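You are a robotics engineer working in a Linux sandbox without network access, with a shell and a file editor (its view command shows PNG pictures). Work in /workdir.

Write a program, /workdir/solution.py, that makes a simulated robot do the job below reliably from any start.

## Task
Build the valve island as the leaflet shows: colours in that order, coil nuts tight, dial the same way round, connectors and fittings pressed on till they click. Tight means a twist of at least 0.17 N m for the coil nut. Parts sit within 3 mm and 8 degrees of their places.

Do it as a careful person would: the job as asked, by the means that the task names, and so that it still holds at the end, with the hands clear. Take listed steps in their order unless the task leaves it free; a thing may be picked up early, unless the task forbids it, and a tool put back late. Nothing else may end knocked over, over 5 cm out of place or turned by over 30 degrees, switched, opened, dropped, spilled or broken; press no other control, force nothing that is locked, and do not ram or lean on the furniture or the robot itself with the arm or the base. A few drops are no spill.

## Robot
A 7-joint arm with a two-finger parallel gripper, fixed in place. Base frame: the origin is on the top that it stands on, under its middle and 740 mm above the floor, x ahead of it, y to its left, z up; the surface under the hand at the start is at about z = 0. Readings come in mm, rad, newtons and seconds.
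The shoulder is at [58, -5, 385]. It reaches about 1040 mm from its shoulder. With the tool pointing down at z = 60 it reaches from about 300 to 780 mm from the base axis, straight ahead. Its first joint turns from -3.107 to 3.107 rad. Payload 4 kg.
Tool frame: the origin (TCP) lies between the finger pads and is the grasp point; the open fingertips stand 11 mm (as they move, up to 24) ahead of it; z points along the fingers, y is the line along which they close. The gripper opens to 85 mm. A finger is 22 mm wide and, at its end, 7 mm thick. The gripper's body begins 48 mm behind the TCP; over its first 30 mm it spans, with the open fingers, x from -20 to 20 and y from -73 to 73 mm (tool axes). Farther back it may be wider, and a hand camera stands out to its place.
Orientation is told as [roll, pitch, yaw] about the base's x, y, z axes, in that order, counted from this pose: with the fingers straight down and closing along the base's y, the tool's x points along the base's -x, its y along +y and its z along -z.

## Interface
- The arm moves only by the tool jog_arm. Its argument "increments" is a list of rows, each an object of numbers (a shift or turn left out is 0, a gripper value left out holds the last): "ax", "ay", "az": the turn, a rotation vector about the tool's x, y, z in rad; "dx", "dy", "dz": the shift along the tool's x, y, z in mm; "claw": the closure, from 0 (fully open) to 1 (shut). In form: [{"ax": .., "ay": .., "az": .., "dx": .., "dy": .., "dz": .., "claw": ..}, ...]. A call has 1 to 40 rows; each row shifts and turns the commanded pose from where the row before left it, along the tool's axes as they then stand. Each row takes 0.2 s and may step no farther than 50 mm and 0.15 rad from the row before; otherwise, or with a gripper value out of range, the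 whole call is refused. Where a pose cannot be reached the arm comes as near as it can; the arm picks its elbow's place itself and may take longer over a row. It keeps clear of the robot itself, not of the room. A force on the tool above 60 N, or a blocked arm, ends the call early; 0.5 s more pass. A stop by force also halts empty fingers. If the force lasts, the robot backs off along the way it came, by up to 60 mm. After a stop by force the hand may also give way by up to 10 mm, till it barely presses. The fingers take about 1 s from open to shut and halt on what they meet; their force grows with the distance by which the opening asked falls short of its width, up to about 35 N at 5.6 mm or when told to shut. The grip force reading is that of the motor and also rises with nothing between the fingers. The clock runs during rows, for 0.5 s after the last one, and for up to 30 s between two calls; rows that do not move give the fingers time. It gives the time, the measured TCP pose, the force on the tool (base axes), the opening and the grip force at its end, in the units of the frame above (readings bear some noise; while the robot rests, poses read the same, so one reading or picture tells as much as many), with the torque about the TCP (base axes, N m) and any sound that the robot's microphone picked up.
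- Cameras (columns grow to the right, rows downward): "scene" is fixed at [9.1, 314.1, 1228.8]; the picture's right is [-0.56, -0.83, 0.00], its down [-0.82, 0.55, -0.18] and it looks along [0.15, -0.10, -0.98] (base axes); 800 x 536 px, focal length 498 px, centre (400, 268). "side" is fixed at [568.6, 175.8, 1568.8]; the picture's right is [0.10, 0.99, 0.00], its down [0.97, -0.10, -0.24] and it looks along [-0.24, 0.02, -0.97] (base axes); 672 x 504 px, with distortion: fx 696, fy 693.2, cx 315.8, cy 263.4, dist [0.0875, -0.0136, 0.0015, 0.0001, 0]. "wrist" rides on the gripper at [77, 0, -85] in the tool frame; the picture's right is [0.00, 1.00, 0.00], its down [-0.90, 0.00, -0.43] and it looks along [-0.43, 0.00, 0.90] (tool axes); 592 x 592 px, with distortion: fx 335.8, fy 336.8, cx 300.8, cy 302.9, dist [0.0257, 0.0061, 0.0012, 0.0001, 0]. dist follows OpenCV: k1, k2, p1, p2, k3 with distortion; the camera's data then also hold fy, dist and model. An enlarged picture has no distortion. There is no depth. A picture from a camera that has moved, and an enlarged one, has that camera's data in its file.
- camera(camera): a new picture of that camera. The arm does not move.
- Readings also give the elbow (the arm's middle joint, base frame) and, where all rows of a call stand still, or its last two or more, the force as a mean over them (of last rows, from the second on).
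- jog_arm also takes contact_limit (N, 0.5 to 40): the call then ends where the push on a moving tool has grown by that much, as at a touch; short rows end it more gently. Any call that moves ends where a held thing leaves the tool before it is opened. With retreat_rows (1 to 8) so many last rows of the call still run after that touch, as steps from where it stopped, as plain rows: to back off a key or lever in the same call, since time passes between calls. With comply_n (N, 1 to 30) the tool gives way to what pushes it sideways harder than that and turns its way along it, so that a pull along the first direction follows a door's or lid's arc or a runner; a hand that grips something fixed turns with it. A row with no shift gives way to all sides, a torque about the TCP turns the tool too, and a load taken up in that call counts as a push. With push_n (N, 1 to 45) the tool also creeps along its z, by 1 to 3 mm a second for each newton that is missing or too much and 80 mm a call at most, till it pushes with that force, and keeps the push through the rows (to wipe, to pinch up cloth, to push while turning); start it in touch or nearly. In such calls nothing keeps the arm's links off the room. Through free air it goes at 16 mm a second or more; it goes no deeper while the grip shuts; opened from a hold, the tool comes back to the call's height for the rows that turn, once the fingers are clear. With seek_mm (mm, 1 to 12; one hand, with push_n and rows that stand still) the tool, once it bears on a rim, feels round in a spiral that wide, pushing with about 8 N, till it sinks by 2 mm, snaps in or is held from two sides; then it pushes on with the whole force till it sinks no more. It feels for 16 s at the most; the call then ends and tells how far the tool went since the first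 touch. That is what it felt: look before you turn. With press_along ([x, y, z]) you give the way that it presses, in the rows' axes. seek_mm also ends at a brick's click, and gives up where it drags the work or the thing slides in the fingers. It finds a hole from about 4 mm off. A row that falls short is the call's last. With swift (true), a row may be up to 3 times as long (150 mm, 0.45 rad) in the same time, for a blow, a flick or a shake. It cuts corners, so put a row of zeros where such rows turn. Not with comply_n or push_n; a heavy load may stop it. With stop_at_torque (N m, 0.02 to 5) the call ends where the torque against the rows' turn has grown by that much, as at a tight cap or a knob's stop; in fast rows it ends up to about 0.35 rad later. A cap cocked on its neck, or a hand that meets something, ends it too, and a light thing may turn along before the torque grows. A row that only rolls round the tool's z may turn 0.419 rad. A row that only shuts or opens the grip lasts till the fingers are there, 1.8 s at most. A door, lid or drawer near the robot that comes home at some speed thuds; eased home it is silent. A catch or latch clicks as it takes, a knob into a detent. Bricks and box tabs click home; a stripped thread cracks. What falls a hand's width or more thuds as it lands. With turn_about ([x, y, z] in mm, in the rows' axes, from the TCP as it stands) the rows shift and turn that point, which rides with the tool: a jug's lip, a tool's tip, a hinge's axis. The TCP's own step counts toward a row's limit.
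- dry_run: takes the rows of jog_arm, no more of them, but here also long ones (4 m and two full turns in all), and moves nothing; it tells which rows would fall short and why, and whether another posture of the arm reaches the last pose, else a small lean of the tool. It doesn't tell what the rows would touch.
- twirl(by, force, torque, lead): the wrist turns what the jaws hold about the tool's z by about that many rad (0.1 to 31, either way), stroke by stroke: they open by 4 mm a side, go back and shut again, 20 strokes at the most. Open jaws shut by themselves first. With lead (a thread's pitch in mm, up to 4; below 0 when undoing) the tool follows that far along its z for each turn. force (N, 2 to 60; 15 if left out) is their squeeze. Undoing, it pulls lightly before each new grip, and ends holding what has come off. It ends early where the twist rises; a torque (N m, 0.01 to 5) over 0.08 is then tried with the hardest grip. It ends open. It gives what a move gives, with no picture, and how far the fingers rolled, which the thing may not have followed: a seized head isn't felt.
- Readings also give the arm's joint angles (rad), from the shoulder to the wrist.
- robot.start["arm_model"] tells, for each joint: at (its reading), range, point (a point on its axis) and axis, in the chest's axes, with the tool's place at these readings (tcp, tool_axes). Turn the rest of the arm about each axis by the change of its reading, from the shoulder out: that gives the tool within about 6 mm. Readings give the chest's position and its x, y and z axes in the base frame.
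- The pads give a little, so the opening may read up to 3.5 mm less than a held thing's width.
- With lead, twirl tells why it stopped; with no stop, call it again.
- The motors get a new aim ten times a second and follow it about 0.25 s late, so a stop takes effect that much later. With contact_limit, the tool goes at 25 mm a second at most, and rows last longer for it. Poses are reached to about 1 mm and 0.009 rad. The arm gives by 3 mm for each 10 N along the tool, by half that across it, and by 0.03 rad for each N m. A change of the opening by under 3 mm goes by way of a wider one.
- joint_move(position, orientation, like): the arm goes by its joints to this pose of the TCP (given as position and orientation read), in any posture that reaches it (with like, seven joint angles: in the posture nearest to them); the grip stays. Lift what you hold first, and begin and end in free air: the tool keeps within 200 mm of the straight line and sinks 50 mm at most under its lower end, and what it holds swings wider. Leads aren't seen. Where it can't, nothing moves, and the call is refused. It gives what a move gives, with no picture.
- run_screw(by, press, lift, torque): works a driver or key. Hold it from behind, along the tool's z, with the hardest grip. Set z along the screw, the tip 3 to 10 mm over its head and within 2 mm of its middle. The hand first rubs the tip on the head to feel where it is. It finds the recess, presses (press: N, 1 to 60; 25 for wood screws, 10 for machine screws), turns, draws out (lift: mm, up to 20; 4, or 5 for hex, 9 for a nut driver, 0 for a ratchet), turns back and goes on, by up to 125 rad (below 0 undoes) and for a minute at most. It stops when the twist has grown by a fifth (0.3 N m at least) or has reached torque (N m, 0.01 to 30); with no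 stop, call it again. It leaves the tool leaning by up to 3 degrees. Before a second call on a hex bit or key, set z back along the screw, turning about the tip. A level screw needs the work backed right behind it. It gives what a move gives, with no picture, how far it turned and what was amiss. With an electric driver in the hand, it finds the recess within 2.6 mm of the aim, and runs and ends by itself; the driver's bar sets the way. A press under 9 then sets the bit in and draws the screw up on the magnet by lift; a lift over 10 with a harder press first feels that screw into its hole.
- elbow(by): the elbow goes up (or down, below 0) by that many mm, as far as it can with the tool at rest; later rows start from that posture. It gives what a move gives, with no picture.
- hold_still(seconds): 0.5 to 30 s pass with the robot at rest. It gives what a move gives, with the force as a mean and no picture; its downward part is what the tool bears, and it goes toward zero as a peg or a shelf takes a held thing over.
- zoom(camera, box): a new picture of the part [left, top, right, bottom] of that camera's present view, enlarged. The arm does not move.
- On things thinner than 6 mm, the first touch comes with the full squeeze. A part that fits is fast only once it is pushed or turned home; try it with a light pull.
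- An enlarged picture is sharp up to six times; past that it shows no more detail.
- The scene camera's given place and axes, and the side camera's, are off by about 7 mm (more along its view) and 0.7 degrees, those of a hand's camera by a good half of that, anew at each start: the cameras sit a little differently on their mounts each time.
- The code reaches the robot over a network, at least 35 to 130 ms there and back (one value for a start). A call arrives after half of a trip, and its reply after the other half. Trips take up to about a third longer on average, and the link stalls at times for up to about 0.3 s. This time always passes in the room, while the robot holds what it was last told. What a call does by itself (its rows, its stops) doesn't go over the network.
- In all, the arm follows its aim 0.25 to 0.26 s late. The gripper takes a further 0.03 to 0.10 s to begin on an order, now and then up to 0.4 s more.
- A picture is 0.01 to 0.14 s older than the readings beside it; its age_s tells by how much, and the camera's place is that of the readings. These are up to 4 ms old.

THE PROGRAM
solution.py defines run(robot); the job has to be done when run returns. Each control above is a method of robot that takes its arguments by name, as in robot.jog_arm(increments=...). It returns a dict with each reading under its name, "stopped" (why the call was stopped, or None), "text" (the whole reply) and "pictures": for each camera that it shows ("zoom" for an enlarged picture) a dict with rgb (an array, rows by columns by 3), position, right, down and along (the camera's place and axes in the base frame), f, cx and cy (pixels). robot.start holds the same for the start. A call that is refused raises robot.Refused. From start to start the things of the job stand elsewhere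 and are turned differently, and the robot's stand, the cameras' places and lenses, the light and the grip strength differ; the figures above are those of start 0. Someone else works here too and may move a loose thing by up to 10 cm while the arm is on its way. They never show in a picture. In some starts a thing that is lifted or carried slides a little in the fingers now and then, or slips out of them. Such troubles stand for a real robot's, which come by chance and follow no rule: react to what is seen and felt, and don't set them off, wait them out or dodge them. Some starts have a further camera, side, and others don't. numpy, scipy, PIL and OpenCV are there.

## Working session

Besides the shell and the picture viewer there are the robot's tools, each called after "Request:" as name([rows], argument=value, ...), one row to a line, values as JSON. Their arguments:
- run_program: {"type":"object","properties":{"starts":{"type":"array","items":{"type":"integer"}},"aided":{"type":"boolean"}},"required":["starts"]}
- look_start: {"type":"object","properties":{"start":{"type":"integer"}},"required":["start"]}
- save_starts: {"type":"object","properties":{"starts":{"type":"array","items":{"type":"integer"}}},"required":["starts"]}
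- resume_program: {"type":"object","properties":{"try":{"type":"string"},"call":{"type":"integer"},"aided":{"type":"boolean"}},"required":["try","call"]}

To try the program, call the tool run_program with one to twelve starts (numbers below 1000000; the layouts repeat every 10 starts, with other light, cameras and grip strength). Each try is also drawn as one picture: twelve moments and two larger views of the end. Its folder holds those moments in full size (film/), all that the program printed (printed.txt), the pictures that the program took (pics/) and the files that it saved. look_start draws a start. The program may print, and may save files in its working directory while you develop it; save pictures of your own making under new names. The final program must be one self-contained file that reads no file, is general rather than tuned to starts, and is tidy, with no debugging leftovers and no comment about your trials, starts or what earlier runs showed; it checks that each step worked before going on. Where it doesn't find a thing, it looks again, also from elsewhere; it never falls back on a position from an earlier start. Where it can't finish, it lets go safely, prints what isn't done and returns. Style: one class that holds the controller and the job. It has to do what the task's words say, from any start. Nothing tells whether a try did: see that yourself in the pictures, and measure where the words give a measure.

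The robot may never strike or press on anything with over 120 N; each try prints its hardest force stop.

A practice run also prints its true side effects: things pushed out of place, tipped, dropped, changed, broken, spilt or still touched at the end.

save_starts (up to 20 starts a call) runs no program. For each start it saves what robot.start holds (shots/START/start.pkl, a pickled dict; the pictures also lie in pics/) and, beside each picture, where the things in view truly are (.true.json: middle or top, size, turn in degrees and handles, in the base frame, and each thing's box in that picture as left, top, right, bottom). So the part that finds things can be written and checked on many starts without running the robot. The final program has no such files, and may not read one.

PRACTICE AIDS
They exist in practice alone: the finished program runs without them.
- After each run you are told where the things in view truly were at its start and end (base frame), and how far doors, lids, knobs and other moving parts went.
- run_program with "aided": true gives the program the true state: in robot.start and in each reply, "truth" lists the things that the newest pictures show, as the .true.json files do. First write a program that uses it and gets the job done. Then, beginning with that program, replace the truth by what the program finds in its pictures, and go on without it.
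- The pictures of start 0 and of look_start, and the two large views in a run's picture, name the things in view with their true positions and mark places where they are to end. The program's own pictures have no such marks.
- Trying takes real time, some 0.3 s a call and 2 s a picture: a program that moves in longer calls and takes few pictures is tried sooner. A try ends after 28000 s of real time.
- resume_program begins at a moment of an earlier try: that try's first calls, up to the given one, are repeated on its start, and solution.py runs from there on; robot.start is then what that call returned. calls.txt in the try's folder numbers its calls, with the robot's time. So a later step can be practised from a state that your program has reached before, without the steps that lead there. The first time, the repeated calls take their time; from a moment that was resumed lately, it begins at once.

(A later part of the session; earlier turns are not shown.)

```bash
cd /workdir; cat dev/p2.py
```

```text
# ---------------------------------------------------------------- pictures

def lens_of(picture):
    return np.array([[picture["f"], 0, picture["cx"]], [0, picture.get("fy", picture["f"]), picture["cy"]], [0, 0, 1]])


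def view_of(picture, tool, mount, screens=()):
    """A picture without distortion, with the camera's place and the solids that may be in its way."""
    rgb, lens, pose = np.ascontiguousarray(picture["rgb"]), lens_of(picture), tool @ mount
    if "dist" in picture:
        distortion = np.array(picture["dist"], float)
        lens = cv2.getOptimalNewCameraMatrix(lens, distortion, rgb.shape[1::-1], 0)[0]
        rgb = cv2.undistort(rgb, lens_of(picture), distortion, None, lens)
    tone = np.log(cv2.GaussianBlur(rgb.astype(np.float32), (0, 0), 0.8) + 6)
    return Rec(tone=tone, size=np.array(rgb.shape[1::-1]), focal=np.diag(lens)[:2], centre=lens[:2, 2],
               tool=tool, pose=pose, back=inv(pose), eye=pose[:3, 3], screens=screens)


def project(view, points):
    local = carry(view.back, points)
    return local[..., :2] / np.maximum(local[..., 2:], 1) * view.focal + view.centre


def sight(view, pixels, plane):
    """Where the rays through pixels meet the xy plane of a pose, in that pose's axes."""
    camera = inv(plane) @ view.pose
    across = (np.asarray(pixels, float) - view.centre) / view.focal
    rays = across @ camera[:3, :2].T + camera[:3, 2]
    return camera[:3, 3] + rays * camera[2, 3] / np.maximum(-rays[..., 2:], 1e-3)


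def framed(view, pixels, border=4):
    return ((pixels >= border) & (pixels < view.size - border)).all(-1)


def lattice(xs, ys):
    """A grid of points in the xy plane, with a row for each y."""
    return np.stack(np.meshgrid(xs, ys, [0.0]), -1)[:, :, 0]


def sample(image, pixels):
    """An image's values at a grid of pixels."""
    pixels = pixels.astype(np.float32)
    return cv2.remap(image, pixels[..., 0], pixels[..., 1], cv2.INTER_LINEAR, borderMode=cv2.BORDER_REPLICATE)


def hue(tone):
    """Warmth, greenness and lightness. Shade alters only the last."""
    red, green, blue = np.moveaxis(tone, -1, 0)
    return np.stack([red - blue, green - (red + blue) / 2, (red + green + blue) / 3], -1)


def hidden(solids, points, eye):
    covered = np.zeros(len(points), bool)
    rays = points - eye
    for solid in solids:
        middle = solid.frame[:3, 3] - eye
        along = np.clip(rays @ middle / (rays ** 2).sum(1), 0, 1)
        near = norm(rays * along[:, None] - middle, axis=1) < norm(solid.half)
        covered[near] |= hides(solid, points[near], eye)
    return covered


def grown(solid, by):
    return Rec(**{**vars(solid), "half": solid.half + by, "radii": getattr(solid, "radii", 0) + by})


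def open_table(view, walls=()):
    """The pixels whose rays reach the table's level near the robot, short of the walls and without meeting a screen."""
    grid = np.stack(np.meshgrid(*[np.arange(1.5, size, 4) for size in view.size]), -1)
    points = sight(view, grid.reshape(-1, 2), shift(z=1)) + [0, 0, 1]
    free = (norm(points - SHOULDER, axis=1) < 1150) & (norm(points[:, :2] - view.eye[:2], axis=1) < 1.4 * view.eye[2])
    free &= ~hidden([grown(solid, 4) for solid in view.screens] + [grown(wall, 11) for wall in walls], points, view.eye)
    free = free.reshape(grid.shape[:2]).astype(np.uint8)
    return cv2.resize(free, tuple(view.size), interpolation=cv2.INTER_NEAREST).astype(bool)


def patches(mask, least):
    """Each connected patch of a mask as an array of pixels."""
    count, labels, stats, _ = cv2.connectedComponentsWithStats(mask.astype(np.uint8))
    for label in range(1, count):
        left, top, width, height, area = stats[label]
        if area >= least:
            yield np.argwhere(labels[top:top + height, left:left + width] == label)[:, ::-1] + [left, top]


def black_dots(view, plane):
    """Middles, in pixels, of the whole black dots of a port's size on a plane."""
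    light = view.tone.mean(-1)
    size = int(14 * view.focal[0] / (view.eye[2] - plane[2, 3])) | 1
    depth = cv2.morphologyEx(np.exp(light), cv2.MORPH_CLOSE, np.ones((size, size), np.uint8)) / np.exp(light)
    found = []
    for pixels in patches(depth > 1.7, 12):
        spots = sight(view, pixels, plane)[:, :2]
        radii = 2 * np.sqrt(np.maximum(np.linalg.eigvalsh(np.cov(spots.T)), 0))
        slack = 0.15 + 0.7 * view.eye[2] / view.focal[0]
        if framed(view, pixels).all() and np.ptp(radii) < slack and abs(radii.mean() - 4) < 0.3 + slack:
            found.append(project(view, carry(plane, np.r_[spots.mean(0), 0])))
    return np.reshape(found, (-1, 2))


def align(known, seen):
    """The flat pose that best carries known points onto seen ones, all given as complex numbers."""
    spin = np.exp(1j * np.angle(np.vdot(known - known.mean(), seen - seen.mean())))
    origin = seen.mean() - spin * known.mean()
    return flat(origin.real, origin.imag, np.angle(spin))


def find_manifold(view):
    """The island's frame, from the pattern of brass nipples and black ports, which may look a little large or small."""
    colour = hue(view.tone)
    colour -= np.median(colour, (0, 1))
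    brass = np.reshape([p.mean(0) for p in patches((colour[..., 0] > 0.6) & (colour[..., 1] > 0.08), 60)], (-1, 2))
    brass, dots = sight(view, brass, shift(z=SHOULDER_TOP)), sight(view, black_dots(view, shift(z=DECK)), shift(z=DECK))
    brass, dots, nipples, ports = [points @ (1, 1j, 0) for points in (brass, dots, NIPPLES, PORTS)]
    best, most = None, 7
    for nipple, dot, own_nipple, own_dot in product(brass, dots, nipples, ports[:6]):
        stretch = (dot - nipple) / (own_dot - own_nipple)
        if abs(abs(stretch) - 1) < 0.07:
            pairs = [(own, seen) for own, seen in chain(product(nipples, brass), product(ports, dots))
                     if abs(nipple + stretch * (own - own_nipple) - seen) < 6]
            if len(pairs) > most:
                best, most = align(*np.transpose(pairs)), len(pairs)
    return best


def ports_in(view, island):
    """Each port that a view shows, with its dot; the island's frame may be off by less than half their spacing."""
    dots = black_dots(view, shift(z=DECK))
    pairs = [(port, dot, offset) for dot in dots for port in PORTS
             if norm(offset := (sight(view, dot, island @ shift(z=DECK)) - port)[:2]) < 26]
    groups = [[(port, dot) for port, dot, offset in pairs if norm(offset - common) < 5] for _, _, common in pairs]
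    return max((group for group in groups if len(group) > 2), key=len, default=[])


# For each side of a part: warmth, greenness and lightness beside the table's, share of warm pixels, and area in mm^2.
LOOKS = {
    ("body", "red"): [(1.49, -0.65, -0.8, 0.8, 2700)], ("body", "green"): [(-0.18, 0.72, -0.75, 0, 2600)],
    ("body", "blue"): [(-1.04, 0.06, -0.45, 0, 2600)], ("body", "yellow"): [(1.42, 0.36, -0.15, 0.8, 2700)],
    ("coil", None): [(0.21, -0.03, -0.88, 0, 1950)], ("nut", None): [(1.14, 0.26, -0.4, 0.7, 660)],
    ("connector", None): [(0.17, -0.02, -0.05, 0.06, 600)], ("silencer", None): [(0.52, 0, -0.72, 0.4, 520)],
    ("cap", None): [(0.98, -0.4, -0.5, 0.7, 720)],
    ("gauge", None): [(0.24, -0.01, 0.33, 0, 1220), (0.2, 0, -0.88, 0.21, 1060), (0.55, 0.04, -0.77, 0.5, 1100)],
}


def beside_table(view, free):
    """A view's colours less the table's, and the pixels that stand out from it."""
    colour = hue(view.tone)
    colour -= np.median(colour[free], 0)
    differs = (colour[..., 0] > 0.09) | (colour[..., 0] < -0.25) | (colour[..., 1] > 0.15)
    differs = cv2.morphologyEx(differs.astype(np.uint8), cv2.MORPH_OPEN, np.ones((2, 2), np.uint8))
    return colour, cv2.morphologyEx(differs, cv2.MORPH_CLOSE, np.ones((3, 3), np.uint8)).astype(bool)


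def table_edges(view, colour, free):
    """The bearing and distance from the base of each edge of the table that a view shows."""
    outward = np.arange(0, 1100, 4)
    for bearing in (0, pi / 2, pi, -pi / 2):
        pixels = project(view, carry(turn(z=bearing), lattice(outward, np.arange(-900, 900, 10))))
        shades = sample(np.where(free[..., None], colour, np.nan), pixels)
        shades[~framed(view, pixels)] = np.nan
        inner = np.roll(shades, 2, 1)
        changes = [(np.roll(shades, -steps, 1) - inner) / (0.033, np.inf, -0.45) for steps in (1, 3, 6, 10)]
        change = np.min(np.max(changes, -1), 0)
        ends = ((change > 1) & (np.abs(inner[..., 0]) < 0.07)).sum(0)
        ends *= ends > 0.6 * np.isfinite(change).sum(0)
        if ends.max() >= 15:
            yield bearing, outward[ends.argmax()]


def unlikeness(look, area, whole, side):
    """How unlike one side of a part a patch looks. One that is not seen whole may well be smaller."""
    leeway = 0.3 if whole or area > side[4] else 0.9
    return np.hypot(norm((look - side[:4]) / [0.25, 0.13, 0.35, 0.2]), np.log(area / side[4]) / leeway)


def find_things(view, colour, differs, free):
    """The things that stand out from the table, each with the part it most resembles."""
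    inside = cv2.erode(free.astype(np.uint8), np.ones((3, 3), np.uint8), borderValue=0)
    found = []
    for pixels in patches(differs & free, 30):
        columns, rows = pixels.T
        rim = sight(view, cv2.convexHull(pixels)[:, 0], shift(z=14))[:, :2].astype(np.float32)
        (x, y), size, degrees = cv2.minAreaRect(rim)
        area, whole = cv2.contourArea(rim), inside[rows, columns].all()
        if area < 200 or min(size) < 10 or max(size) > 130:
            continue
        shades = colour[rows, columns]
        look = np.r_[np.median(shades, 0), np.mean(shades[:, 0] > 0.6)]
        unlike = {name: min(unlikeness(look, area, whole, side) for side in sides) for name, sides in LOOKS.items()}
        name = min(unlike, key=unlike.get)
        if whole or unlike[name] < 2:
            spot = np.array([x, y, 14])
            hull = box(*np.outer(size, (-0.5, 0.5)), (0, 34), flat(x, y, np.radians(degrees)))
            blur = norm(spot - view.eye) ** 3 / view.eye[2] ** 2 * (1 if whole else 3)
            found.append(Rec(name=name, unlike=unlike, spot=spot, solids=[hull], blur=blur, pose=None))
    return found


def thing_at(name, pose):
    """An entry for the list of loose things, for a known part at a pose."""
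    part = PARTS[name[0]]
    return Rec(name=name, unlike={other: 9 * (other != name) for other in LOOKS}, blur=np.inf, pose=pose,
               spot=np.r_[carry(pose, part.middle)[:2], 14], solids=[moved(solid, pose) for solid in part.solids])


def shown_edges(part, pose, view):
    """Points and tangents on those edges of a part that a view can show."""
    eye = carry(inv(pose), view.eye)
    pieces = [edge for solid in part.solids for edge in edges_of(solid, eye)] + part.marks
    points, tangents = map(np.vstack, zip(*pieces))
    placed = carry(pose, points)
    covered = hidden(part.solids, points, eye) | hidden(view.screens, placed, view.eye)
    shown = framed(view, project(view, placed)) & ~covered
    return placed[shown], tangents[shown] @ pose[:3, :3].T


def match_edges(view, points, tangents, reach):
    """For each edge point: how far to its side the picture's edge lies, how strong that is, and which way it faces."""
    rays = points - view.eye
    sideways = np.cross(rays, tangents)
    square = norm(sideways, axis=1) / norm(rays, axis=1)
    sideways /= np.maximum(norm(sideways, axis=1, keepdims=True), 1e-9)
    pitch = max(0.15, 0.7 * norm(rays, axis=1).mean() / view.focal[0])
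    steps = pitch * np.arange(-int(reach / pitch) - 3, int(reach / pitch) + 4)
    grid = points[:, None] + steps[:, None] * sideways[:, None]
    profile = sum(sample(view.tone, project(view, grid + slide * tangents[:, None])) for slide in (-0.5, 0, 0.5)) / 3
    change = norm(profile[:, 2:] - profile[:, :-2], axis=-1)
    before, at, after = change[:, :-2], change[:, 1:-1], change[:, 2:]
    strength = np.where((at >= before) & (at > after), at ** 2 / (at ** 2 + 0.07 ** 2), 0)
    best = np.arange(len(points)), (strength * at ** 0.25 * np.exp(-(steps[2:-2] / reach) ** 2)).argmax(1)
    fine = 0.5 * (before - after)[best] / np.minimum((before - 2 * at + after)[best], -1e-6)
    return steps[2:-2][best[1]] + pitch * np.clip(fine, -1, 1), strength[best] * (square > 0.25), sideways


def fit_edges(part, pose, views, pivot, spread, reaches=(4, 3, 2, 1.2, 0.8)):
    """Moves a part about a pivot, within a spread, onto its edges in views. Gives its pose and the share that match."""
    spread, total, share = np.array(spread, float), np.zeros(6), 0.0
    for reach in reaches:
        shown = [(view, *shown_edges(part, pose, view)) for view in views]
        matches = [(points, *match_edges(view, points, tangents, reach))
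                   for view, points, tangents in shown if len(points) >= 12]
        if not matches:
            return pose, 0.0
        points, miss, weight, sideways = map(np.concatenate, zip(*matches))
        sideways = sideways @ pivot[:3, :3]
        slope, step = np.c_[sideways, np.cross(carry(inv(pivot), points), sideways)] * spread, np.zeros(6)
        for _ in range(6):
            trust = weight / (1 + ((miss - slope @ step) / (0.3 * reach)) ** 2)
            step = np.linalg.solve(slope.T * trust @ slope + np.eye(6), slope.T @ (trust * miss) - total)
        total += step
        pose = pivot @ nudge(step * spread) @ inv(pivot) @ pose
        share = np.mean(weight * np.exp(-((miss - slope @ step) / 0.5) ** 2))
    return pose, share


SLIDING, LEANING = (5, 5, 0, 0, 0, 0.3), (5, 5, 5, 0.25, 0.25, 0.3)     # spreads for a part that lies flat, or not


def refit(part, pose, views, spread=SLIDING, reaches=(4, 3, 2, 1.2, 0.8)):
    return fit_edges(part, pose, views, shift(*carry(pose, part.middle)), spread, reaches)


def best_fits(fits, count):
    return sorted(fits, key=lambda fit: -fit[1])[:count]


def grain_of(view, point):
    """A view's edges, blurred to a millimetre at a point, as vectors that turn twice as fast as the edges do."""
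    scale = view.focal[0] / norm(point - view.eye)
    blurred = cv2.GaussianBlur(hue(view.tone) * (scale, scale, 0.2 * scale), (0, 0), 0.6 * scale)
    down, across = np.gradient(blurred, axis=(0, 1))
    grain = ((down - 1j * across) ** 2).sum(-1)
    grain /= np.abs(grain) + 0.08 ** 2
    return cv2.GaussianBlur(np.dstack([grain.real, grain.imag]).astype(np.float32), (0, 0), 0.8 * scale)


def sweep(part, pose, view, grain, reach):
    """Shifts a part by up to a reach, to where its edges best follow the grain. Gives its pose and how well they do."""
    points, tangents = shown_edges(part, pose, view)
    if len(points) < 12:
        return pose, -1.0
    angles = 2 * np.angle((project(view, points + tangents) - project(view, points)) @ (1, 1j))
    steps = lattice(*[np.arange(-reach, reach + 1, 2)] * 2).reshape(-1, 3)
    under_edges = sample(grain, project(view, points + steps[:, None]))
    scores = (under_edges * np.c_[np.cos(angles), np.sin(angles)]).mean((1, 2))
    return shift(*steps[scores.argmax()]) @ pose, scores.max()


def locate(part, spot, views, rests, reach):
    """The pose of a part that lies as in one of the rests, within reach of a spot, and how well its edges match."""
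    grain, fits = grain_of(views[0], spot), []
    for rest in rests:
        ways = (0,) if len(part.alike) > 1 and abs(rest[2, 2]) > 0.99 else ANY_WAY
        rough = best_fits([sweep(part, flat(*spot[:2], way) @ rest, views[0], grain, reach) for way in ways], 12)
        rough = best_fits([refit(part, pose, views[:1], reaches=(4, 3, 2)) for pose, _ in rough], 6)
        fits += best_fits([refit(part, pose, views, reaches=(3, 2, 1.2, 0.8)) for pose, _ in rough], 1)
    fits = best_fits(fits, 3)
    if len(views) > 1:
        leaning = [refit(part, pose, views, LEANING, (6, 4, 3, 2, 1.2, 0.8)) for pose, _ in fits]
        fits += [(pose, share) for pose, share in leaning if share > fits[0][1] + 0.15]
    return best_fits(fits, 1)[0]


def ribs_on_top(pose, views):
    """A nut's pose, turned over if need be so that its ribbed face is its top."""
    view = max(views, key=lambda view: abs(pose[:3, 2] @ view.pose[:3, 2]))
    near, far = sorted((pose, pose @ shift(z=14) @ ON_HEAD), key=lambda own: norm(carry(own, (0, 0, 14)) - view.eye))
    rings = np.array([circle(radius, 14, near, 288)[0] for radius in (7.5, 8, 8.5, 9, 9.5)])
    ripples = np.fft.rfft(sample(view.tone, project(view, rings)).mean((0, 2))) / 144
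    return near if norm(ripples[23:28]) > 0.005 + 0.01 * abs(pose[2, 2]) else far


def find_leaflet(view, island):
    """The leaflet's frame, from the pale band that its foot makes on the table behind the island, or None."""
    colour = hue(view.tone)
    table = sample(colour, project(view, carry(island, lattice(np.arange(50, 110, 4), np.arange(-400, 100, 4)))))
    colour -= np.median(table, (0, 1))
    paper = np.where((colour[..., 0] > 0.12) & (colour[..., 2] > 0), 1, -1) * open_table(view)
    foot = -np.ones((241, 21), np.float32)
    foot[14:-14, 10:] = 1
    grid, best, most = lattice(np.arange(-140, 141, 2), np.arange(-440, 441, 2)), None, 0.6 * foot.size
    for yaw in np.arange(-0.5, 0.5, 0.01):
        place = island @ flat(200, -140, yaw)
        pixels = project(view, carry(place, grid))
        scores = cv2.matchTemplate(sample(paper.astype(np.float32), pixels) * framed(view, pixels), foot, cv2.TM_CCORR)
        row, column = np.unravel_index(scores.argmax(), scores.shape)
        if scores.max() > most:
            best, most = place @ shift(*grid[row + 120, column + 10]), scores.max()
    if best is not None:
        return fit_edges(LEAFLET, best, [view], best, (8, 8, 0, 0, 0, 0.03), (12, 8, 5, 3))[0]
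    return None


def print_round(view, page, point, reach):
    """The colours of a square of the page's lowest panels, beside the paper's, at five pixels a millimetre."""
    steps = np.arange(-reach, reach + 0.1, 0.2)
    square, blank = point + lattice(steps, steps), lattice(point[0] + np.arange(-15, 15), (14, 17, 78, 81))
    ink, paper = [hue(sample(view.tone, project(view, carry(page, grid)))) for grid in (square, blank)]
    return ink - np.median(paper, (0, 1))


INKS = {"red": (0.6, -0.34), "green": (-0.17, 0.36), "blue": (-0.66, -0.06), "yellow": (0.74, 0.17)}


def read_colours(view, page):
    """The colours of the valve bodies in the drawing of the finished island, from station 1 on, or None."""
    seen = np.array([np.median(print_round(view, page, point, 2), (0, 1))[:2] for point in DRAWN_BODIES])
    misses = {order: norm(seen - [INKS[name] for name in order], axis=1) for order in permutations(INKS)}
    order = min(misses, key=lambda order: misses[order].sum())
    return order if misses[order].max() < 0.3 else None


def read_dial(light):
    """How a drawn dial is turned, from its label lying toward the bottom of the page, or None."""
    bright = light > np.percentile(light, (30, 90)).mean()
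    (x, y), radius = cv2.minEnclosingCircle(max(patches(bright, 1), key=len).astype(np.float32))
    rows, columns = np.indices(light.shape)
    spokes = columns - x + 1j * (rows - y)
    ring = np.abs(np.abs(spokes) / radius - 0.63) < 0.1
    dark = np.maximum(np.median(light[ring]) - light[ring], 0) ** 3
    label = 1j * np.sum(dark * spokes[ring] / np.abs(spokes[ring])) / (dark.sum() + 1e-9)
    if abs(radius - 24.5) > 3 or abs(label) < 0.85:
        return None
    quarter = np.round(np.angle(label) / (pi / 2)) * pi / 2
    return quarter if abs(np.angle(label) - quarter) < 0.2 else np.angle(label)


def read_fittings(view, page):
    """The kind and turn of the fitting on each nipple in the drawing from above, or None."""
    middles = np.array([np.median(print_round(view, page, point, 2), (0, 1)) for point in DRAWN_NIPPLES])
    cap, gauge = middles[:, 1].argmin(), middles[:, 2].argmax()
    dial = read_dial(print_round(view, page, DRAWN_NIPPLES[gauge], 8)[..., 2])
    if cap == gauge or middles[cap, 1] > -0.25 or dial is None:
        return None
    fittings = [("silencer", 0.0)] * len(NIPPLES)
    fittings[cap], fittings[gauge] = ("cap", 0.0), ("gauge", dial)
    return fittings
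```

```bash
cd /workdir; cat dev/p1.py
```

```text
"""Builds the valve island that the leaflet shows, guided by the wrist camera and by touch.

Lengths are in mm, angles in rad, poses are 4 x 4 matrices. A part's frame has its origin at the
foot of the hole or socket it is mounted by, z up and x toward the back of the island.
"""
from functools import lru_cache
from itertools import chain, islice, permutations, product
from types import SimpleNamespace as Rec

import cv2
import numpy as np
from numpy import pi
from numpy.linalg import inv, norm
from scipy.optimize import least_squares
from scipy.spatial.transform import Rotation


# ---------------------------------------------------------------- geometry

def shift(x=0.0, y=0.0, z=0.0):
    pose = np.eye(4)
    pose[:3, 3] = x, y, z
    return pose


def turn(x=0.0, y=0.0, z=0.0):
    pose = np.eye(4)
    pose[:3, :3] = cv2.Rodrigues(np.array([x, y, z], float))[0]
    return pose


def frame(x_axis, y_axis, z_axis, origin):
    return np.vstack([np.column_stack([x_axis, y_axis, z_axis, origin]), [0, 0, 0, 1]])


def flat(x, y, yaw, z=0.0):
    return shift(x, y, z) @ turn(z=yaw)


def nudge(step):
    return shift(*step[:3]) @ turn(*step[3:])


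def carry(pose, points):
    return np.asarray(points, float) @ pose[:3, :3].T + pose[:3, 3]


def rotvec(pose):
    return Rotation.from_matrix(pose[:3, :3]).as_rotvec()


def yaw_of(pose):
    return np.arctan2(pose[1, 0], pose[0, 0])


def tilt_of(pose):
    return np.arccos(np.clip(pose[2, 2], -1, 1))


def apart(a, b):
    """Distance and angle between two poses."""
    return norm(a[:3, 3] - b[:3, 3]), norm(rotvec(inv(a) @ b))


def wrap(angle):
    return (angle + pi) % (2 * pi) - pi


def box(x, y, z, pose=np.eye(4)):
    """A box given by its extents along the axes of a pose."""
    low, high = np.sort([x, y, z], axis=1).T
    middle = pose @ shift(*(low + high) / 2)
    half = (high - low) / 2
    corners = carry(middle, half * np.array(list(product((-1, 1), repeat=3))))
    return Rec(round=False, frame=middle, back=inv(middle), half=half, corners=corners)


def drum(radius, z, top_radius=None, pose=np.eye(4)):
    """A cylinder or blunt cone round the z axis of a pose."""
    radii = np.array([radius, top_radius or radius], float)
    solid = box((-radii.max(), radii.max()), (-radii.max(), radii.max()), z, pose)
    solid.round, solid.radii = True, radii
    solid.corners = np.vstack([circle(r, h, pose, 20)[0] for r, h in zip(radii, z)])
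    return solid


def moved(solid, pose):
    middle = pose @ solid.frame
    return Rec(**{**vars(solid), "frame": middle, "back": inv(middle), "corners": carry(pose, solid.corners)})


def distance(solid, points):
    """Signed distance of points from a solid."""
    local = carry(solid.back, points)
    over = np.abs(local) - solid.half
    if solid.round:
        radius = np.interp(local[..., 2], [-solid.half[2], solid.half[2]], solid.radii)
        over = np.stack([np.hypot(local[..., 0], local[..., 1]) - radius, over[..., 2]], -1)
    return norm(np.maximum(over, 0), axis=-1) + np.minimum(over.max(-1), 0)


def skin(solid, spacing):
    """Points spread over a solid's surface."""
    axes = [np.linspace(-h, h, int(2 * h / spacing) + 2) for h in solid.half]
    grid = np.stack(np.meshgrid(*axes), -1).reshape(-1, 3)
    grid = grid[np.isclose(np.abs(grid), solid.half).any(1)]
    if solid.round:
        grid[:, :2] /= np.maximum(norm(grid[:, :2], axis=1, keepdims=True) / solid.half[0], 1)
    return carry(solid.frame, grid)


def hides(solid, points, eye):
    """Which points lie behind a solid as seen from the eye."""
    normals, limits = np.vstack([np.eye(3), -np.eye(3)]), np.tile(solid.half, 2)
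    if solid.round:
        angles = np.arange(32) * pi / 16
        slope = (solid.radii[0] - solid.radii[1]) / (2 * solid.half[2])
        normals = np.vstack([normals, np.c_[np.cos(angles), np.sin(angles), np.full(32, slope)]])
        limits = np.r_[limits, np.full(32, solid.radii.mean())]
    start = carry(solid.back, points)
    room = limits - 0.15 - start @ normals.T
    rate = (carry(solid.back, eye) - start) @ normals.T
    cut = room / np.where(np.abs(rate) < 1e-9, 1e-9, rate)
    enter = np.where(rate < -1e-9, cut, 0).max(1)
    return enter < np.where(rate >= -1e-9, cut, 1).min(1)


def circle(radius, z, pose=np.eye(4), count=None):
    """Points and tangents along a circle."""
    angles = np.linspace(0, 2 * pi, count or max(20, int(4 * radius)), endpoint=False)
    cos, sin, one = np.cos(angles), np.sin(angles), np.ones_like(angles)
    return carry(pose, np.c_[radius * cos, radius * sin, z * one]), np.c_[-sin, cos, 0 * one] @ pose[:3, :3].T


def segment(a, b, spacing=1.6):
    """Points and tangents along a straight edge."""
    a, b = np.array(a, float), np.array(b, float)
    count = max(3, int(norm(b - a) / spacing))
    steps = (np.arange(count)[:, None] + 1) / (count + 1)
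    return a + steps * (b - a), np.tile((b - a) / norm(b - a), (count, 1))


def edges_of(solid, eye):
    """A solid's edges and, if it is round, its outline as seen from the eye."""
    if not solid.round:
        return [segment(solid.corners[i], solid.corners[i | bit])
                for i in range(8) for bit in (1, 2, 4) if not i & bit]
    heights = -solid.half[2], solid.half[2]
    found = [circle(r, h, solid.frame) for r, h in zip(solid.radii, heights)]
    x, y, z = carry(solid.back, eye)
    radius = solid.radii.mean() + (solid.radii[1] - solid.radii[0]) * z / (2 * solid.half[2])
    if np.hypot(x, y) > 1.3 * abs(radius):
        for side in (-1, 1):
            angle = np.arctan2(y, x) + side * np.arccos(radius / np.hypot(x, y))
            ends = [(r * np.cos(angle), r * np.sin(angle), h) for r, h in zip(solid.radii, heights)]
            found.append(segment(*carry(solid.frame, ends)))
    return found


# ---------------------------------------------------------------- the robot

DOWN = turn(y=pi)                       # fingers down, closing along y
SHOULDER = np.array([60.0, 0.0, 385.0])
HAND_LENGTH, UPPER_ARM, FOREARM, LINK_RADIUS = 309.5, 420.8, 314.3, 50.0
WRIST_REACH = 243.0, 725.0              # least and greatest distance of the wrist from the shoulder
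FULLY_OPEN = 85.0
MAST = [drum(30, (100, 900), pose=shift(-58, 175)), box((-75, 38), (122, 230), (772, 890))]
STAND = MAST + [box((-90, 122), (-131, 218), (68, 101)), drum(120, (0, 14)), drum(52, (100, 430), pose=shift(60))]


def fingertip(gap):
    """How far the fingertips stand ahead of the TCP at an opening."""
    return np.interp(gap, [0, 17, 25, 35, 43, 54, 65, 75, 85],
                     [24.0, 24.2, 23.9, 23.2, 22.2, 20.4, 17.9, 14.8, 10.9])


def fingers(gap):
    """Boxes round both fingers and the palm, in the tool frame."""
    tip, inner, elbow = fingertip(gap), gap / 2, 63 + 0.15 * gap
    pieces = [(11, inner, inner + 7.3, tip - 38, tip), (8, inner + 7, inner + 14, tip - 46, tip - 6.5),
              (19.5, inner - 1, inner + 15, tip - 58, tip - 39), (14, inner + 14, inner + 34, tip - 58, tip - 46),
              (19.5, inner - 4, (inner + 40 + elbow) / 2, tip - 72, tip - 58),
              (19.5, 0.3 * inner, elbow, -84, tip - 72)]
    return [box((-wide, wide), (side * y0, side * y1), (z0, z1))
            for side in (-1, 1) for wide, y0, y1, z0, z1 in pieces] + [box((-20, 20), (-25, 25), (-75, -48))]


HAND_BODY = [box((-20, 20), (-72, 72), (-100, -84)), drum(43, (-145, -98)), box((-55, -30), (-13, 13), (-125, -85)),
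             box((58, 99), (-14, 14), (-120, -83)), box((0, 78), (-46, 46), (-190, -135)), drum(48, (-350, -145))]


@lru_cache(None)
def hand_points(gap, fine=True):
    """Points over the whole hand at an opening, in the tool frame."""
    spacing = 4 if fine else 14
    return np.vstack([skin(solid, spacing) for solid in fingers(gap)]
                     + [skin(solid, spacing + norm(solid.half) / 7) for solid in HAND_BODY])


def clearance(points, solids, enough=30):
    """The least distance of points from solids, up to what is enough."""
    low, high = points.min(0), points.max(0)
    for solid in solids:
        own_low, own_high = solid.corners.min(0) - max(enough, 0), solid.corners.max(0) + max(enough, 0)
        if (own_low < high).all() and (own_high > low).all():
            near = points[((points > own_low) & (points < own_high)).all(1)]
            enough = min(enough, distance(solid, near).min(initial=enough))
    return enough


def straight(start, goal, step):
    """Tool poses in small steps along a straight line."""
    count = int(max(np.divide(apart(start, goal), (step, 0.13)))) + 1
    way, spin = goal[:3, 3] - start[:3, 3], rotvec(inv(start) @ goal)
    return [shift(*way * part) @ start @ turn(*spin * part) for part in np.arange(1, count + 1) / count]


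def row_of(step):
    """A step of the tool as a row for jog_arm."""
    return dict(zip(("dx", "dy", "dz", "ax", "ay", "az"), map(float, [*step[:3, 3], *rotvec(step)])))


def over_table(bearing, radius, height=350.0):
    """A tool pose with the fingers down and the camera on the far side of the hand."""
    return shift(*SHOULDER[:2]) @ turn(z=bearing) @ flat(radius, 0, pi, height) @ DOWN


def arm_of(start):
    """The arm's joints and its tool, in the base frame."""
    given, chest = start["arm_model"], frame(*start["chest axes"], start["chest position"])
    axes = np.array(given["axis"]) @ chest[:3, :3].T
    return Rec(at=np.array(given["at"]), range=np.array(given["range"]), points=carry(chest, given["point"]),
               axes=axes / norm(axes, axis=1, keepdims=True), tool=chest @ frame(*given["tool_axes"], given["tcp"]))


def tool_at(arm, joints):
    """The tool's pose at joint angles, and how it moves with each of them."""
    links, axes, points = np.eye(4), [], []
    for axis, point, angle in zip(arm.axes, arm.points, joints - arm.at):
        axes.append(links[:3, :3] @ axis)
        points.append(carry(links, point))
        link = turn(*axis * angle)
        link[:3, 3] = point - link[:3, :3] @ point
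        links = links @ link
    tool = links @ arm.tool
    return tool, np.c_[np.cross(axes, tool[:3, 3] - points), axes].T


def wrist_at(pose):
    return pose[:3, 3] - HAND_LENGTH * pose[:3, 2]


def slack_at(pose):
    """How much nearer to the shoulder the wrist could come than it is at a tool pose."""
    return norm(wrist_at(pose) - SHOULDER) - WRIST_REACH[0]


def upright_posture(pose):
    """Rough joint angles for a tool pose with the elbow straight up, or None if the wrist cannot be there."""
    x, y, z = wrist_at(pose) - SHOULDER
    span, bearing = np.sqrt(x * x + y * y + z * z), np.arctan2(y, x)
    if not WRIST_REACH[0] < span < WRIST_REACH[1] or abs(bearing) > 2.3:
        return None
    elbow = np.arccos((span ** 2 - UPPER_ARM ** 2 - FOREARM ** 2) / (2 * UPPER_ARM * FOREARM))
    shoulder = np.arccos(z / span) - np.arcsin(FOREARM * np.sin(elbow) / span)
    local = turn(z=-bearing) @ pose
    pitch = pi - np.arctan2(local[0, 2], -local[2, 2])
    twist = np.arctan2(local[1, 0] + local[0, 1], local[0, 0] - local[1, 1])
    return np.array([bearing, shoulder, 0, elbow, 0, pitch - shoulder - elbow, twist])


def clear_of_mast(joints, pose, margin=20):
    """Whether the upper arm and the forearm keep a margin from the robot's mast."""
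    bearing, lean = joints[:2]
    elbow = SHOULDER + carry(turn(z=bearing) @ turn(y=lean), (0, 0, UPPER_ARM))
    links = np.vstack([np.linspace(elbow, end, 16) for end in (SHOULDER, wrist_at(pose))])
    return all(distance(solid, links).min() > LINK_RADIUS + margin for solid in MAST)


def solve_joints(arm, pose, wanted, stiffness):
    """The joint angles that reach a tool pose and lie nearest to the wanted ones, or None."""
    joints, weights, pull = wanted.copy(), np.array([1, 1, 1, 300, 300, 300]), np.diag(stiffness)
    for _ in range(25):
        tool, slopes = tool_at(arm, joints)
        miss = np.r_[pose[:3, 3] - tool[:3, 3], rotvec(pose @ inv(tool))] * weights
        step = np.linalg.lstsq(np.vstack([slopes * weights[:, None], pull, 0.7 * np.eye(7)]),
                               np.r_[miss, pull @ (wanted - joints), np.zeros(7)], rcond=None)[0]
        joints += step * min(1, 0.3 / (np.abs(step).max() + 1e-9))
        if np.abs(step).max() < 2e-3 and norm(miss) < 1:
            break
    return joints if norm(miss) < 1 else None


def posture_for(arm, pose, near=None):
    """Joint angles for a tool pose, near the given ones or with the elbow up and swung aside as needed; or None."""
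    upright = upright_posture(pose)
    if upright is None or upright[1] < 0.08:
        return None
    wanted = upright if near is None else near
    needed = [0.3, 0.2, 1.9, 0.002, 1.2, 0.05, 0.08] if near is None else 0
    for swing in (0, 0.3, 0.6, 0.9):
        stiffness = [2 if swing else 0.6, 0.2, 1.2, 0.2, 1, 0.2, 0.4 + 4 * max(abs(wanted[6]) - 2.2, 0)]
        joints = solve_joints(arm, pose, wanted - swing * np.array([1, 0, 1, 0, 0, 0, 0]), stiffness)
        if joints is None:
            break
        to_limits = np.minimum(joints - arm.range[:, 0], arm.range[:, 1] - joints)
        if (to_limits > needed).all() and clear_of_mast(joints, pose, 32):
            return joints
    return None


# ---------------------------------------------------------------- the parts and the island

def outline(x, y, z, pose=np.eye(4)):
    """The edges of a printed rectangle."""
    corners = carry(pose, [(x[0], y[0], z), (x[1], y[0], z), (x[1], y[1], z), (x[0], y[1], z)])
    return [segment(a, b, 0.8) for a, b in zip(corners, np.roll(corners, 1, 0))]


def resting(part, pose):
    """A part's pose, turned as given, when it lies on the table with its middle over the origin."""
    return shift(*-carry(pose, part.middle)[:2], -carry(pose, part.points)[:, 2].min()) @ pose


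FORWARD = turn(y=-pi / 2)               # z toward the front of the island
ENDWAYS, ANY_WAY = (pi, 0.0), tuple(np.arange(24) * pi / 12)
ON_LEFT, ON_RIGHT, ON_BACK, ON_HEAD = turn(x=-pi / 2), turn(x=pi / 2), turn(y=pi / 2), turn(y=pi)
SLANTS = turn(x=0.6), turn(x=-0.6), turn(y=0.6), turn(y=-0.6)       # of a part that has come to lean on something
ACROSS, LENGTHWISE, HEIGHTWISE = turn(), turn(z=pi / 2), turn(x=pi / 2)


def model(solids, marks, rests, width, tips, grips, entry, pinches, alike=(0,), spins=(0,), lean=0.4, slack=20):
    """What is known of a kind of part.

    solids, marks: what the camera sees of it; rests: how else it may lie after a fall.
    To mount it: width between the fingers; tips: x and z of the fingertips; grips: the ways round it can be held;
    alike: turns that leave it the same; entry: how far over its seat it meets the stud, plug or nipple;
    lean: how far the hand may lean on it; slack: how far the wrist keeps from the end of its reach at the seat.
    To move it: pinches, each a frame with y along the closing fingers and a width; spins: turns that leave them alike.
    """
    points = np.vstack([skin(solid, 5) for solid in solids] + [solid.corners for solid in solids])
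    middle = (points.min(0) + points.max(0)) / 2
    part = Rec(solids=solids, marks=marks, points=points, middle=middle, radius=norm(points - middle, axis=1).max(),
               width=width, tips=tips, grips=grips, alike=alike, entry=entry, lean=lean, slack=slack,
               pinches=pinches, spins=spins)
    part.rests = [resting(part, pose) for pose in [np.eye(4), *rests]]
    part.propped = [resting(part, slant @ rest) for rest in part.rests for slant in SLANTS]
    return part


PARTS = {
    "body": model(
        solids=[box((-46.9, 18.8), (-14.85, 14.85), (0, 24)), drum(4.5, (47, 49.2), pose=shift(z=12.2) @ FORWARD)],
        marks=[circle(r, z, shift(x), round(9 * r)) for r, x in ((4.5, 0), (3.5, -32)) for z in (0, 24)],
        rests=[ON_LEFT, ON_BACK], width=30, tips=[(-22, 10), (-28, 10), (-33, 10)], grips=ENDWAYS, entry=63,
        pinches=[(shift(-15.2, 0, 12.2) @ LENGTHWISE, 68)]
        + [(shift(x, 0, 12) @ axes, width) for x in (-14, 5, -33) for axes, width in ((ACROSS, 30), (HEIGHTWISE, 24))]),
    "coil": model(
        solids=[box((-17, 16.9), (-13.8, 13.8), (0, 29.9)), box((-47, -17), (-13.7, 13.7), (0, 13.7)),
                box((-35.7, -30.5), (-5, 5), (13.7, 22.6))],
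        marks=[circle(4.4, z, count=40) for z in (0, 29.9)],
        rests=[ON_LEFT, ON_RIGHT, ON_BACK, turn(y=-2.77), ON_HEAD],
        width=28, tips=[(-5, 10), (-2, 16)], grips=ENDWAYS, entry=39,
        pinches=[(shift(-4, 0, 14), 28), (shift(-30, 0, 8), 28), (shift(-15, 0, 9) @ LENGTHWISE, 64),
                 (shift(-4, 0, 15) @ HEIGHTWISE, 30)]),
    "nut": model(
        solids=[drum(11.45, (0, 14))], marks=[circle(4.3, z, count=40) for z in (0, 14)], rests=[ON_BACK, ON_HEAD],
        width=23.5, tips=[(0, 2.5), (0, 5)], grips=(pi,), alike=ANY_WAY, entry=9, lean=0.035, slack=0,
        pinches=[(shift(z=7), 23.5), (shift(z=7) @ HEIGHTWISE, 14)], spins=ANY_WAY),
    "connector": model(
        solids=[box((-10.9, 10.9), (-10.9, 10.9), (0, 26)), drum(5.9, (10.9, 19), 4.3, shift(z=17) @ FORWARD)],
        marks=[circle(3.4, 26)], rests=[turn(y=-1.0), ON_LEFT, ON_RIGHT, ON_BACK, ON_HEAD],
        width=22, tips=[(0, 7), (0, 12)], grips=ENDWAYS, entry=9,
        pinches=[(shift(z=13), 22), (shift(-4, 0, 17) @ LENGTHWISE, 30), (shift(z=13) @ HEIGHTWISE, 26)]),
    "silencer": model(
        solids=[drum(9.4, (0, 12.2)), drum(9.1, (12.2, 32.3), 7.6)], marks=[], rests=[turn(y=1.66), ON_HEAD],
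        width=19, tips=[(0, 3), (0, 7)], grips=(pi,), alike=ANY_WAY, entry=10,
        pinches=[(shift(z=13), 19), (shift(z=16) @ HEIGHTWISE, 32)], spins=ANY_WAY),
    "cap": model(
        solids=[drum(9.9, (0, 20)), drum(11.3, (20, 23.6))], marks=[], rests=[turn(y=1.5), ON_HEAD],
        width=22.5, tips=[(0, 8), (0, 13)], grips=(pi,), alike=ANY_WAY, entry=10,
        pinches=[(shift(z=13), 21.5), (shift(z=12) @ HEIGHTWISE, 24)], spins=ANY_WAY),
    "gauge": model(
        solids=[drum(10.6, (0, 13.9)), drum(18.9, (13.9, 29.4))],
        marks=[circle(17.1, 29.4), *outline((-13.6, -9.6), (-4, 4), 29.4),
               *outline((2, 12.4), (-0.6, 0.6), 29.4, turn(z=0.75 * pi))],
        rests=[turn(y=1.03), ON_BACK, ON_HEAD], width=38, tips=[(0, 13), (0, 17)], grips=ANY_WAY, entry=10,
        pinches=[(shift(z=21), 38), (shift(z=14.7) @ HEIGHTWISE, 29)], spins=ANY_WAY),
}

# The island's frame lies on the table, under the stud of station 1.
DECK, STUD_TOP, SHOULDER_TOP = 38.0, 101.0, 41.6
STATIONS = [0.0, -54.0, -108.0, -162.0]
STACK = [("coil", 0, 24), ("nut", 0, 54), ("connector", -33, 38)]       # on each body: kind, x, height over the deck
PORTS = np.array([(x, y, DECK + 0.3) for y in STATIONS for x in (15, -17)])
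NIPPLES = np.array([(x, y, SHOULDER_TOP) for x, y in ((10, -218), (-38, -218), (-40, -278), (6, -278))])
MANIFOLD = [box((-66, 38), (-346, 62), (0, 9)), box((-59, 31), (-310, 30), (0, DECK)),
            box((-70, -59), (-182, 20), (10, 30)),
            *[drum(4, (DECK, STUD_TOP), pose=shift(y=y)) for y in STATIONS],
            *[drum(3, (DECK, 68), pose=shift(-32, y)) for y in STATIONS],
            *[drum(10.5, (DECK, SHOULDER_TOP), pose=shift(x, y)) for x, y, _ in NIPPLES],
            *[drum(5, (DECK, 52), pose=shift(x, y)) for x, y, _ in NIPPLES]]

# The leaflet's frame lies on the table under the middle of its foot. On its page, x runs right and y up.
PAGE = turn(z=-pi / 2) @ turn(x=pi / 3)
LEAFLET = Rec(solids=[box((-212.5, 212.5), (0, 301), (-3, 0), PAGE)], marks=[])
LEAFLET_ROOM = [box((-217, 217), (-3, 305), (-12, 3), PAGE), box((-217, 217), (0, 240), (-135, 0), PAGE)]
DRAWN_BODIES = np.array([(-40 + 15 * station, 56.3 - 3.1 * station, 0) for station in range(4)])
DRAWN_NIPPLES = np.array([(92.5 - 0.3085 * y, 50.5 + 0.3085 * x, 0) for x, y, _ in NIPPLES])


def hold_of(part, tip, way, lean):
    """The tool's pose in a part's frame, leaning about the line along which the fingers close."""
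    return shift(tip[0], 0, tip[1]) @ turn(z=way) @ turn(y=lean) @ DOWN @ shift(z=-fingertip(part.width))


def holds_for_moving(part, pose, rest):
    """The ways to take a part from a pose and set it down as in a rest, the surest first: hold, width and rest."""
    options = []
    for (pinch, width), spin, way in product(part.pinches, part.spins, ENDWAYS):
        axes, ends = turn(z=spin) @ pinch, (pose, rest @ turn(z=-spin))
        slopes = [abs((end @ axes)[2, 1]) for end in ends]
        for pitch in np.arange(64) * pi / 32 if slopes[0] < 0.55 and slopes[1] < 0.1 else ():
            aim = axes @ turn(y=pitch) @ turn(z=way)
            lean = max(tilt_of(end @ aim @ DOWN) for end in ends)
            for depth, aside in product((7, 4, 1, -2), (0, -3, 3)) if lean < 1.1 else ():
                hold = aim @ shift(aside, 0, depth - fingertip(width))
                if min(carry(end @ hold, hand_points(round(width), False))[:, 2].min() for end in ends) > 2:
                    off_middle = norm(pinch[:3, 3] - part.middle)
                    cost = lean + 2 * sum(slopes) + 0.005 * width + 0.02 * off_middle - 0.04 * depth
                    options.append((cost, hold, width, ends[1]))
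                    break
    yield from (option[1:] for option in sorted(options, key=lambda option: option[0]))


def holds_askew(part, pose):
    """Holds that meet a part's faces at a slant or by their edge. They serve to pull it out of a corner as it lies."""
    options, rest, slants = [], resting(part, pose), (0, -0.25, 0.25, -0.45, 0.45)
    for (pinch, width), spin, about_x, about_z in product(part.pinches, part.spins[::2], slants, slants):
        axes, skew = turn(z=spin) @ pinch @ turn(x=about_x, z=about_z), np.hypot(about_x, about_z)
        if skew > 0.5 or abs((pose @ axes)[2, 1]) > 0.55 or (about_z and len(part.spins) > 1):
            continue
        for pitch, way in product(np.arange(32) * pi / 16, ENDWAYS):
            aim = axes @ turn(y=pitch) @ turn(z=way)
            lean = tilt_of(pose @ aim @ DOWN)
            for depth, aside in product((5, -1), (0, -7, 7)) if lean < 1.1 else ():
                cost = 0.5 * lean + 2 * skew + 0.005 * width + 0.05 * abs(aside) - 0.05 * depth
                options.append((cost, aim @ shift(aside, 0, depth - fingertip(width)), width + 9 * skew, rest))
    yield from (option[1:] for option in sorted(options, key=lambda option: option[0]))


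def title(name):
    kind, colour = name
    return f"{colour} {kind}" if colour else kind
```

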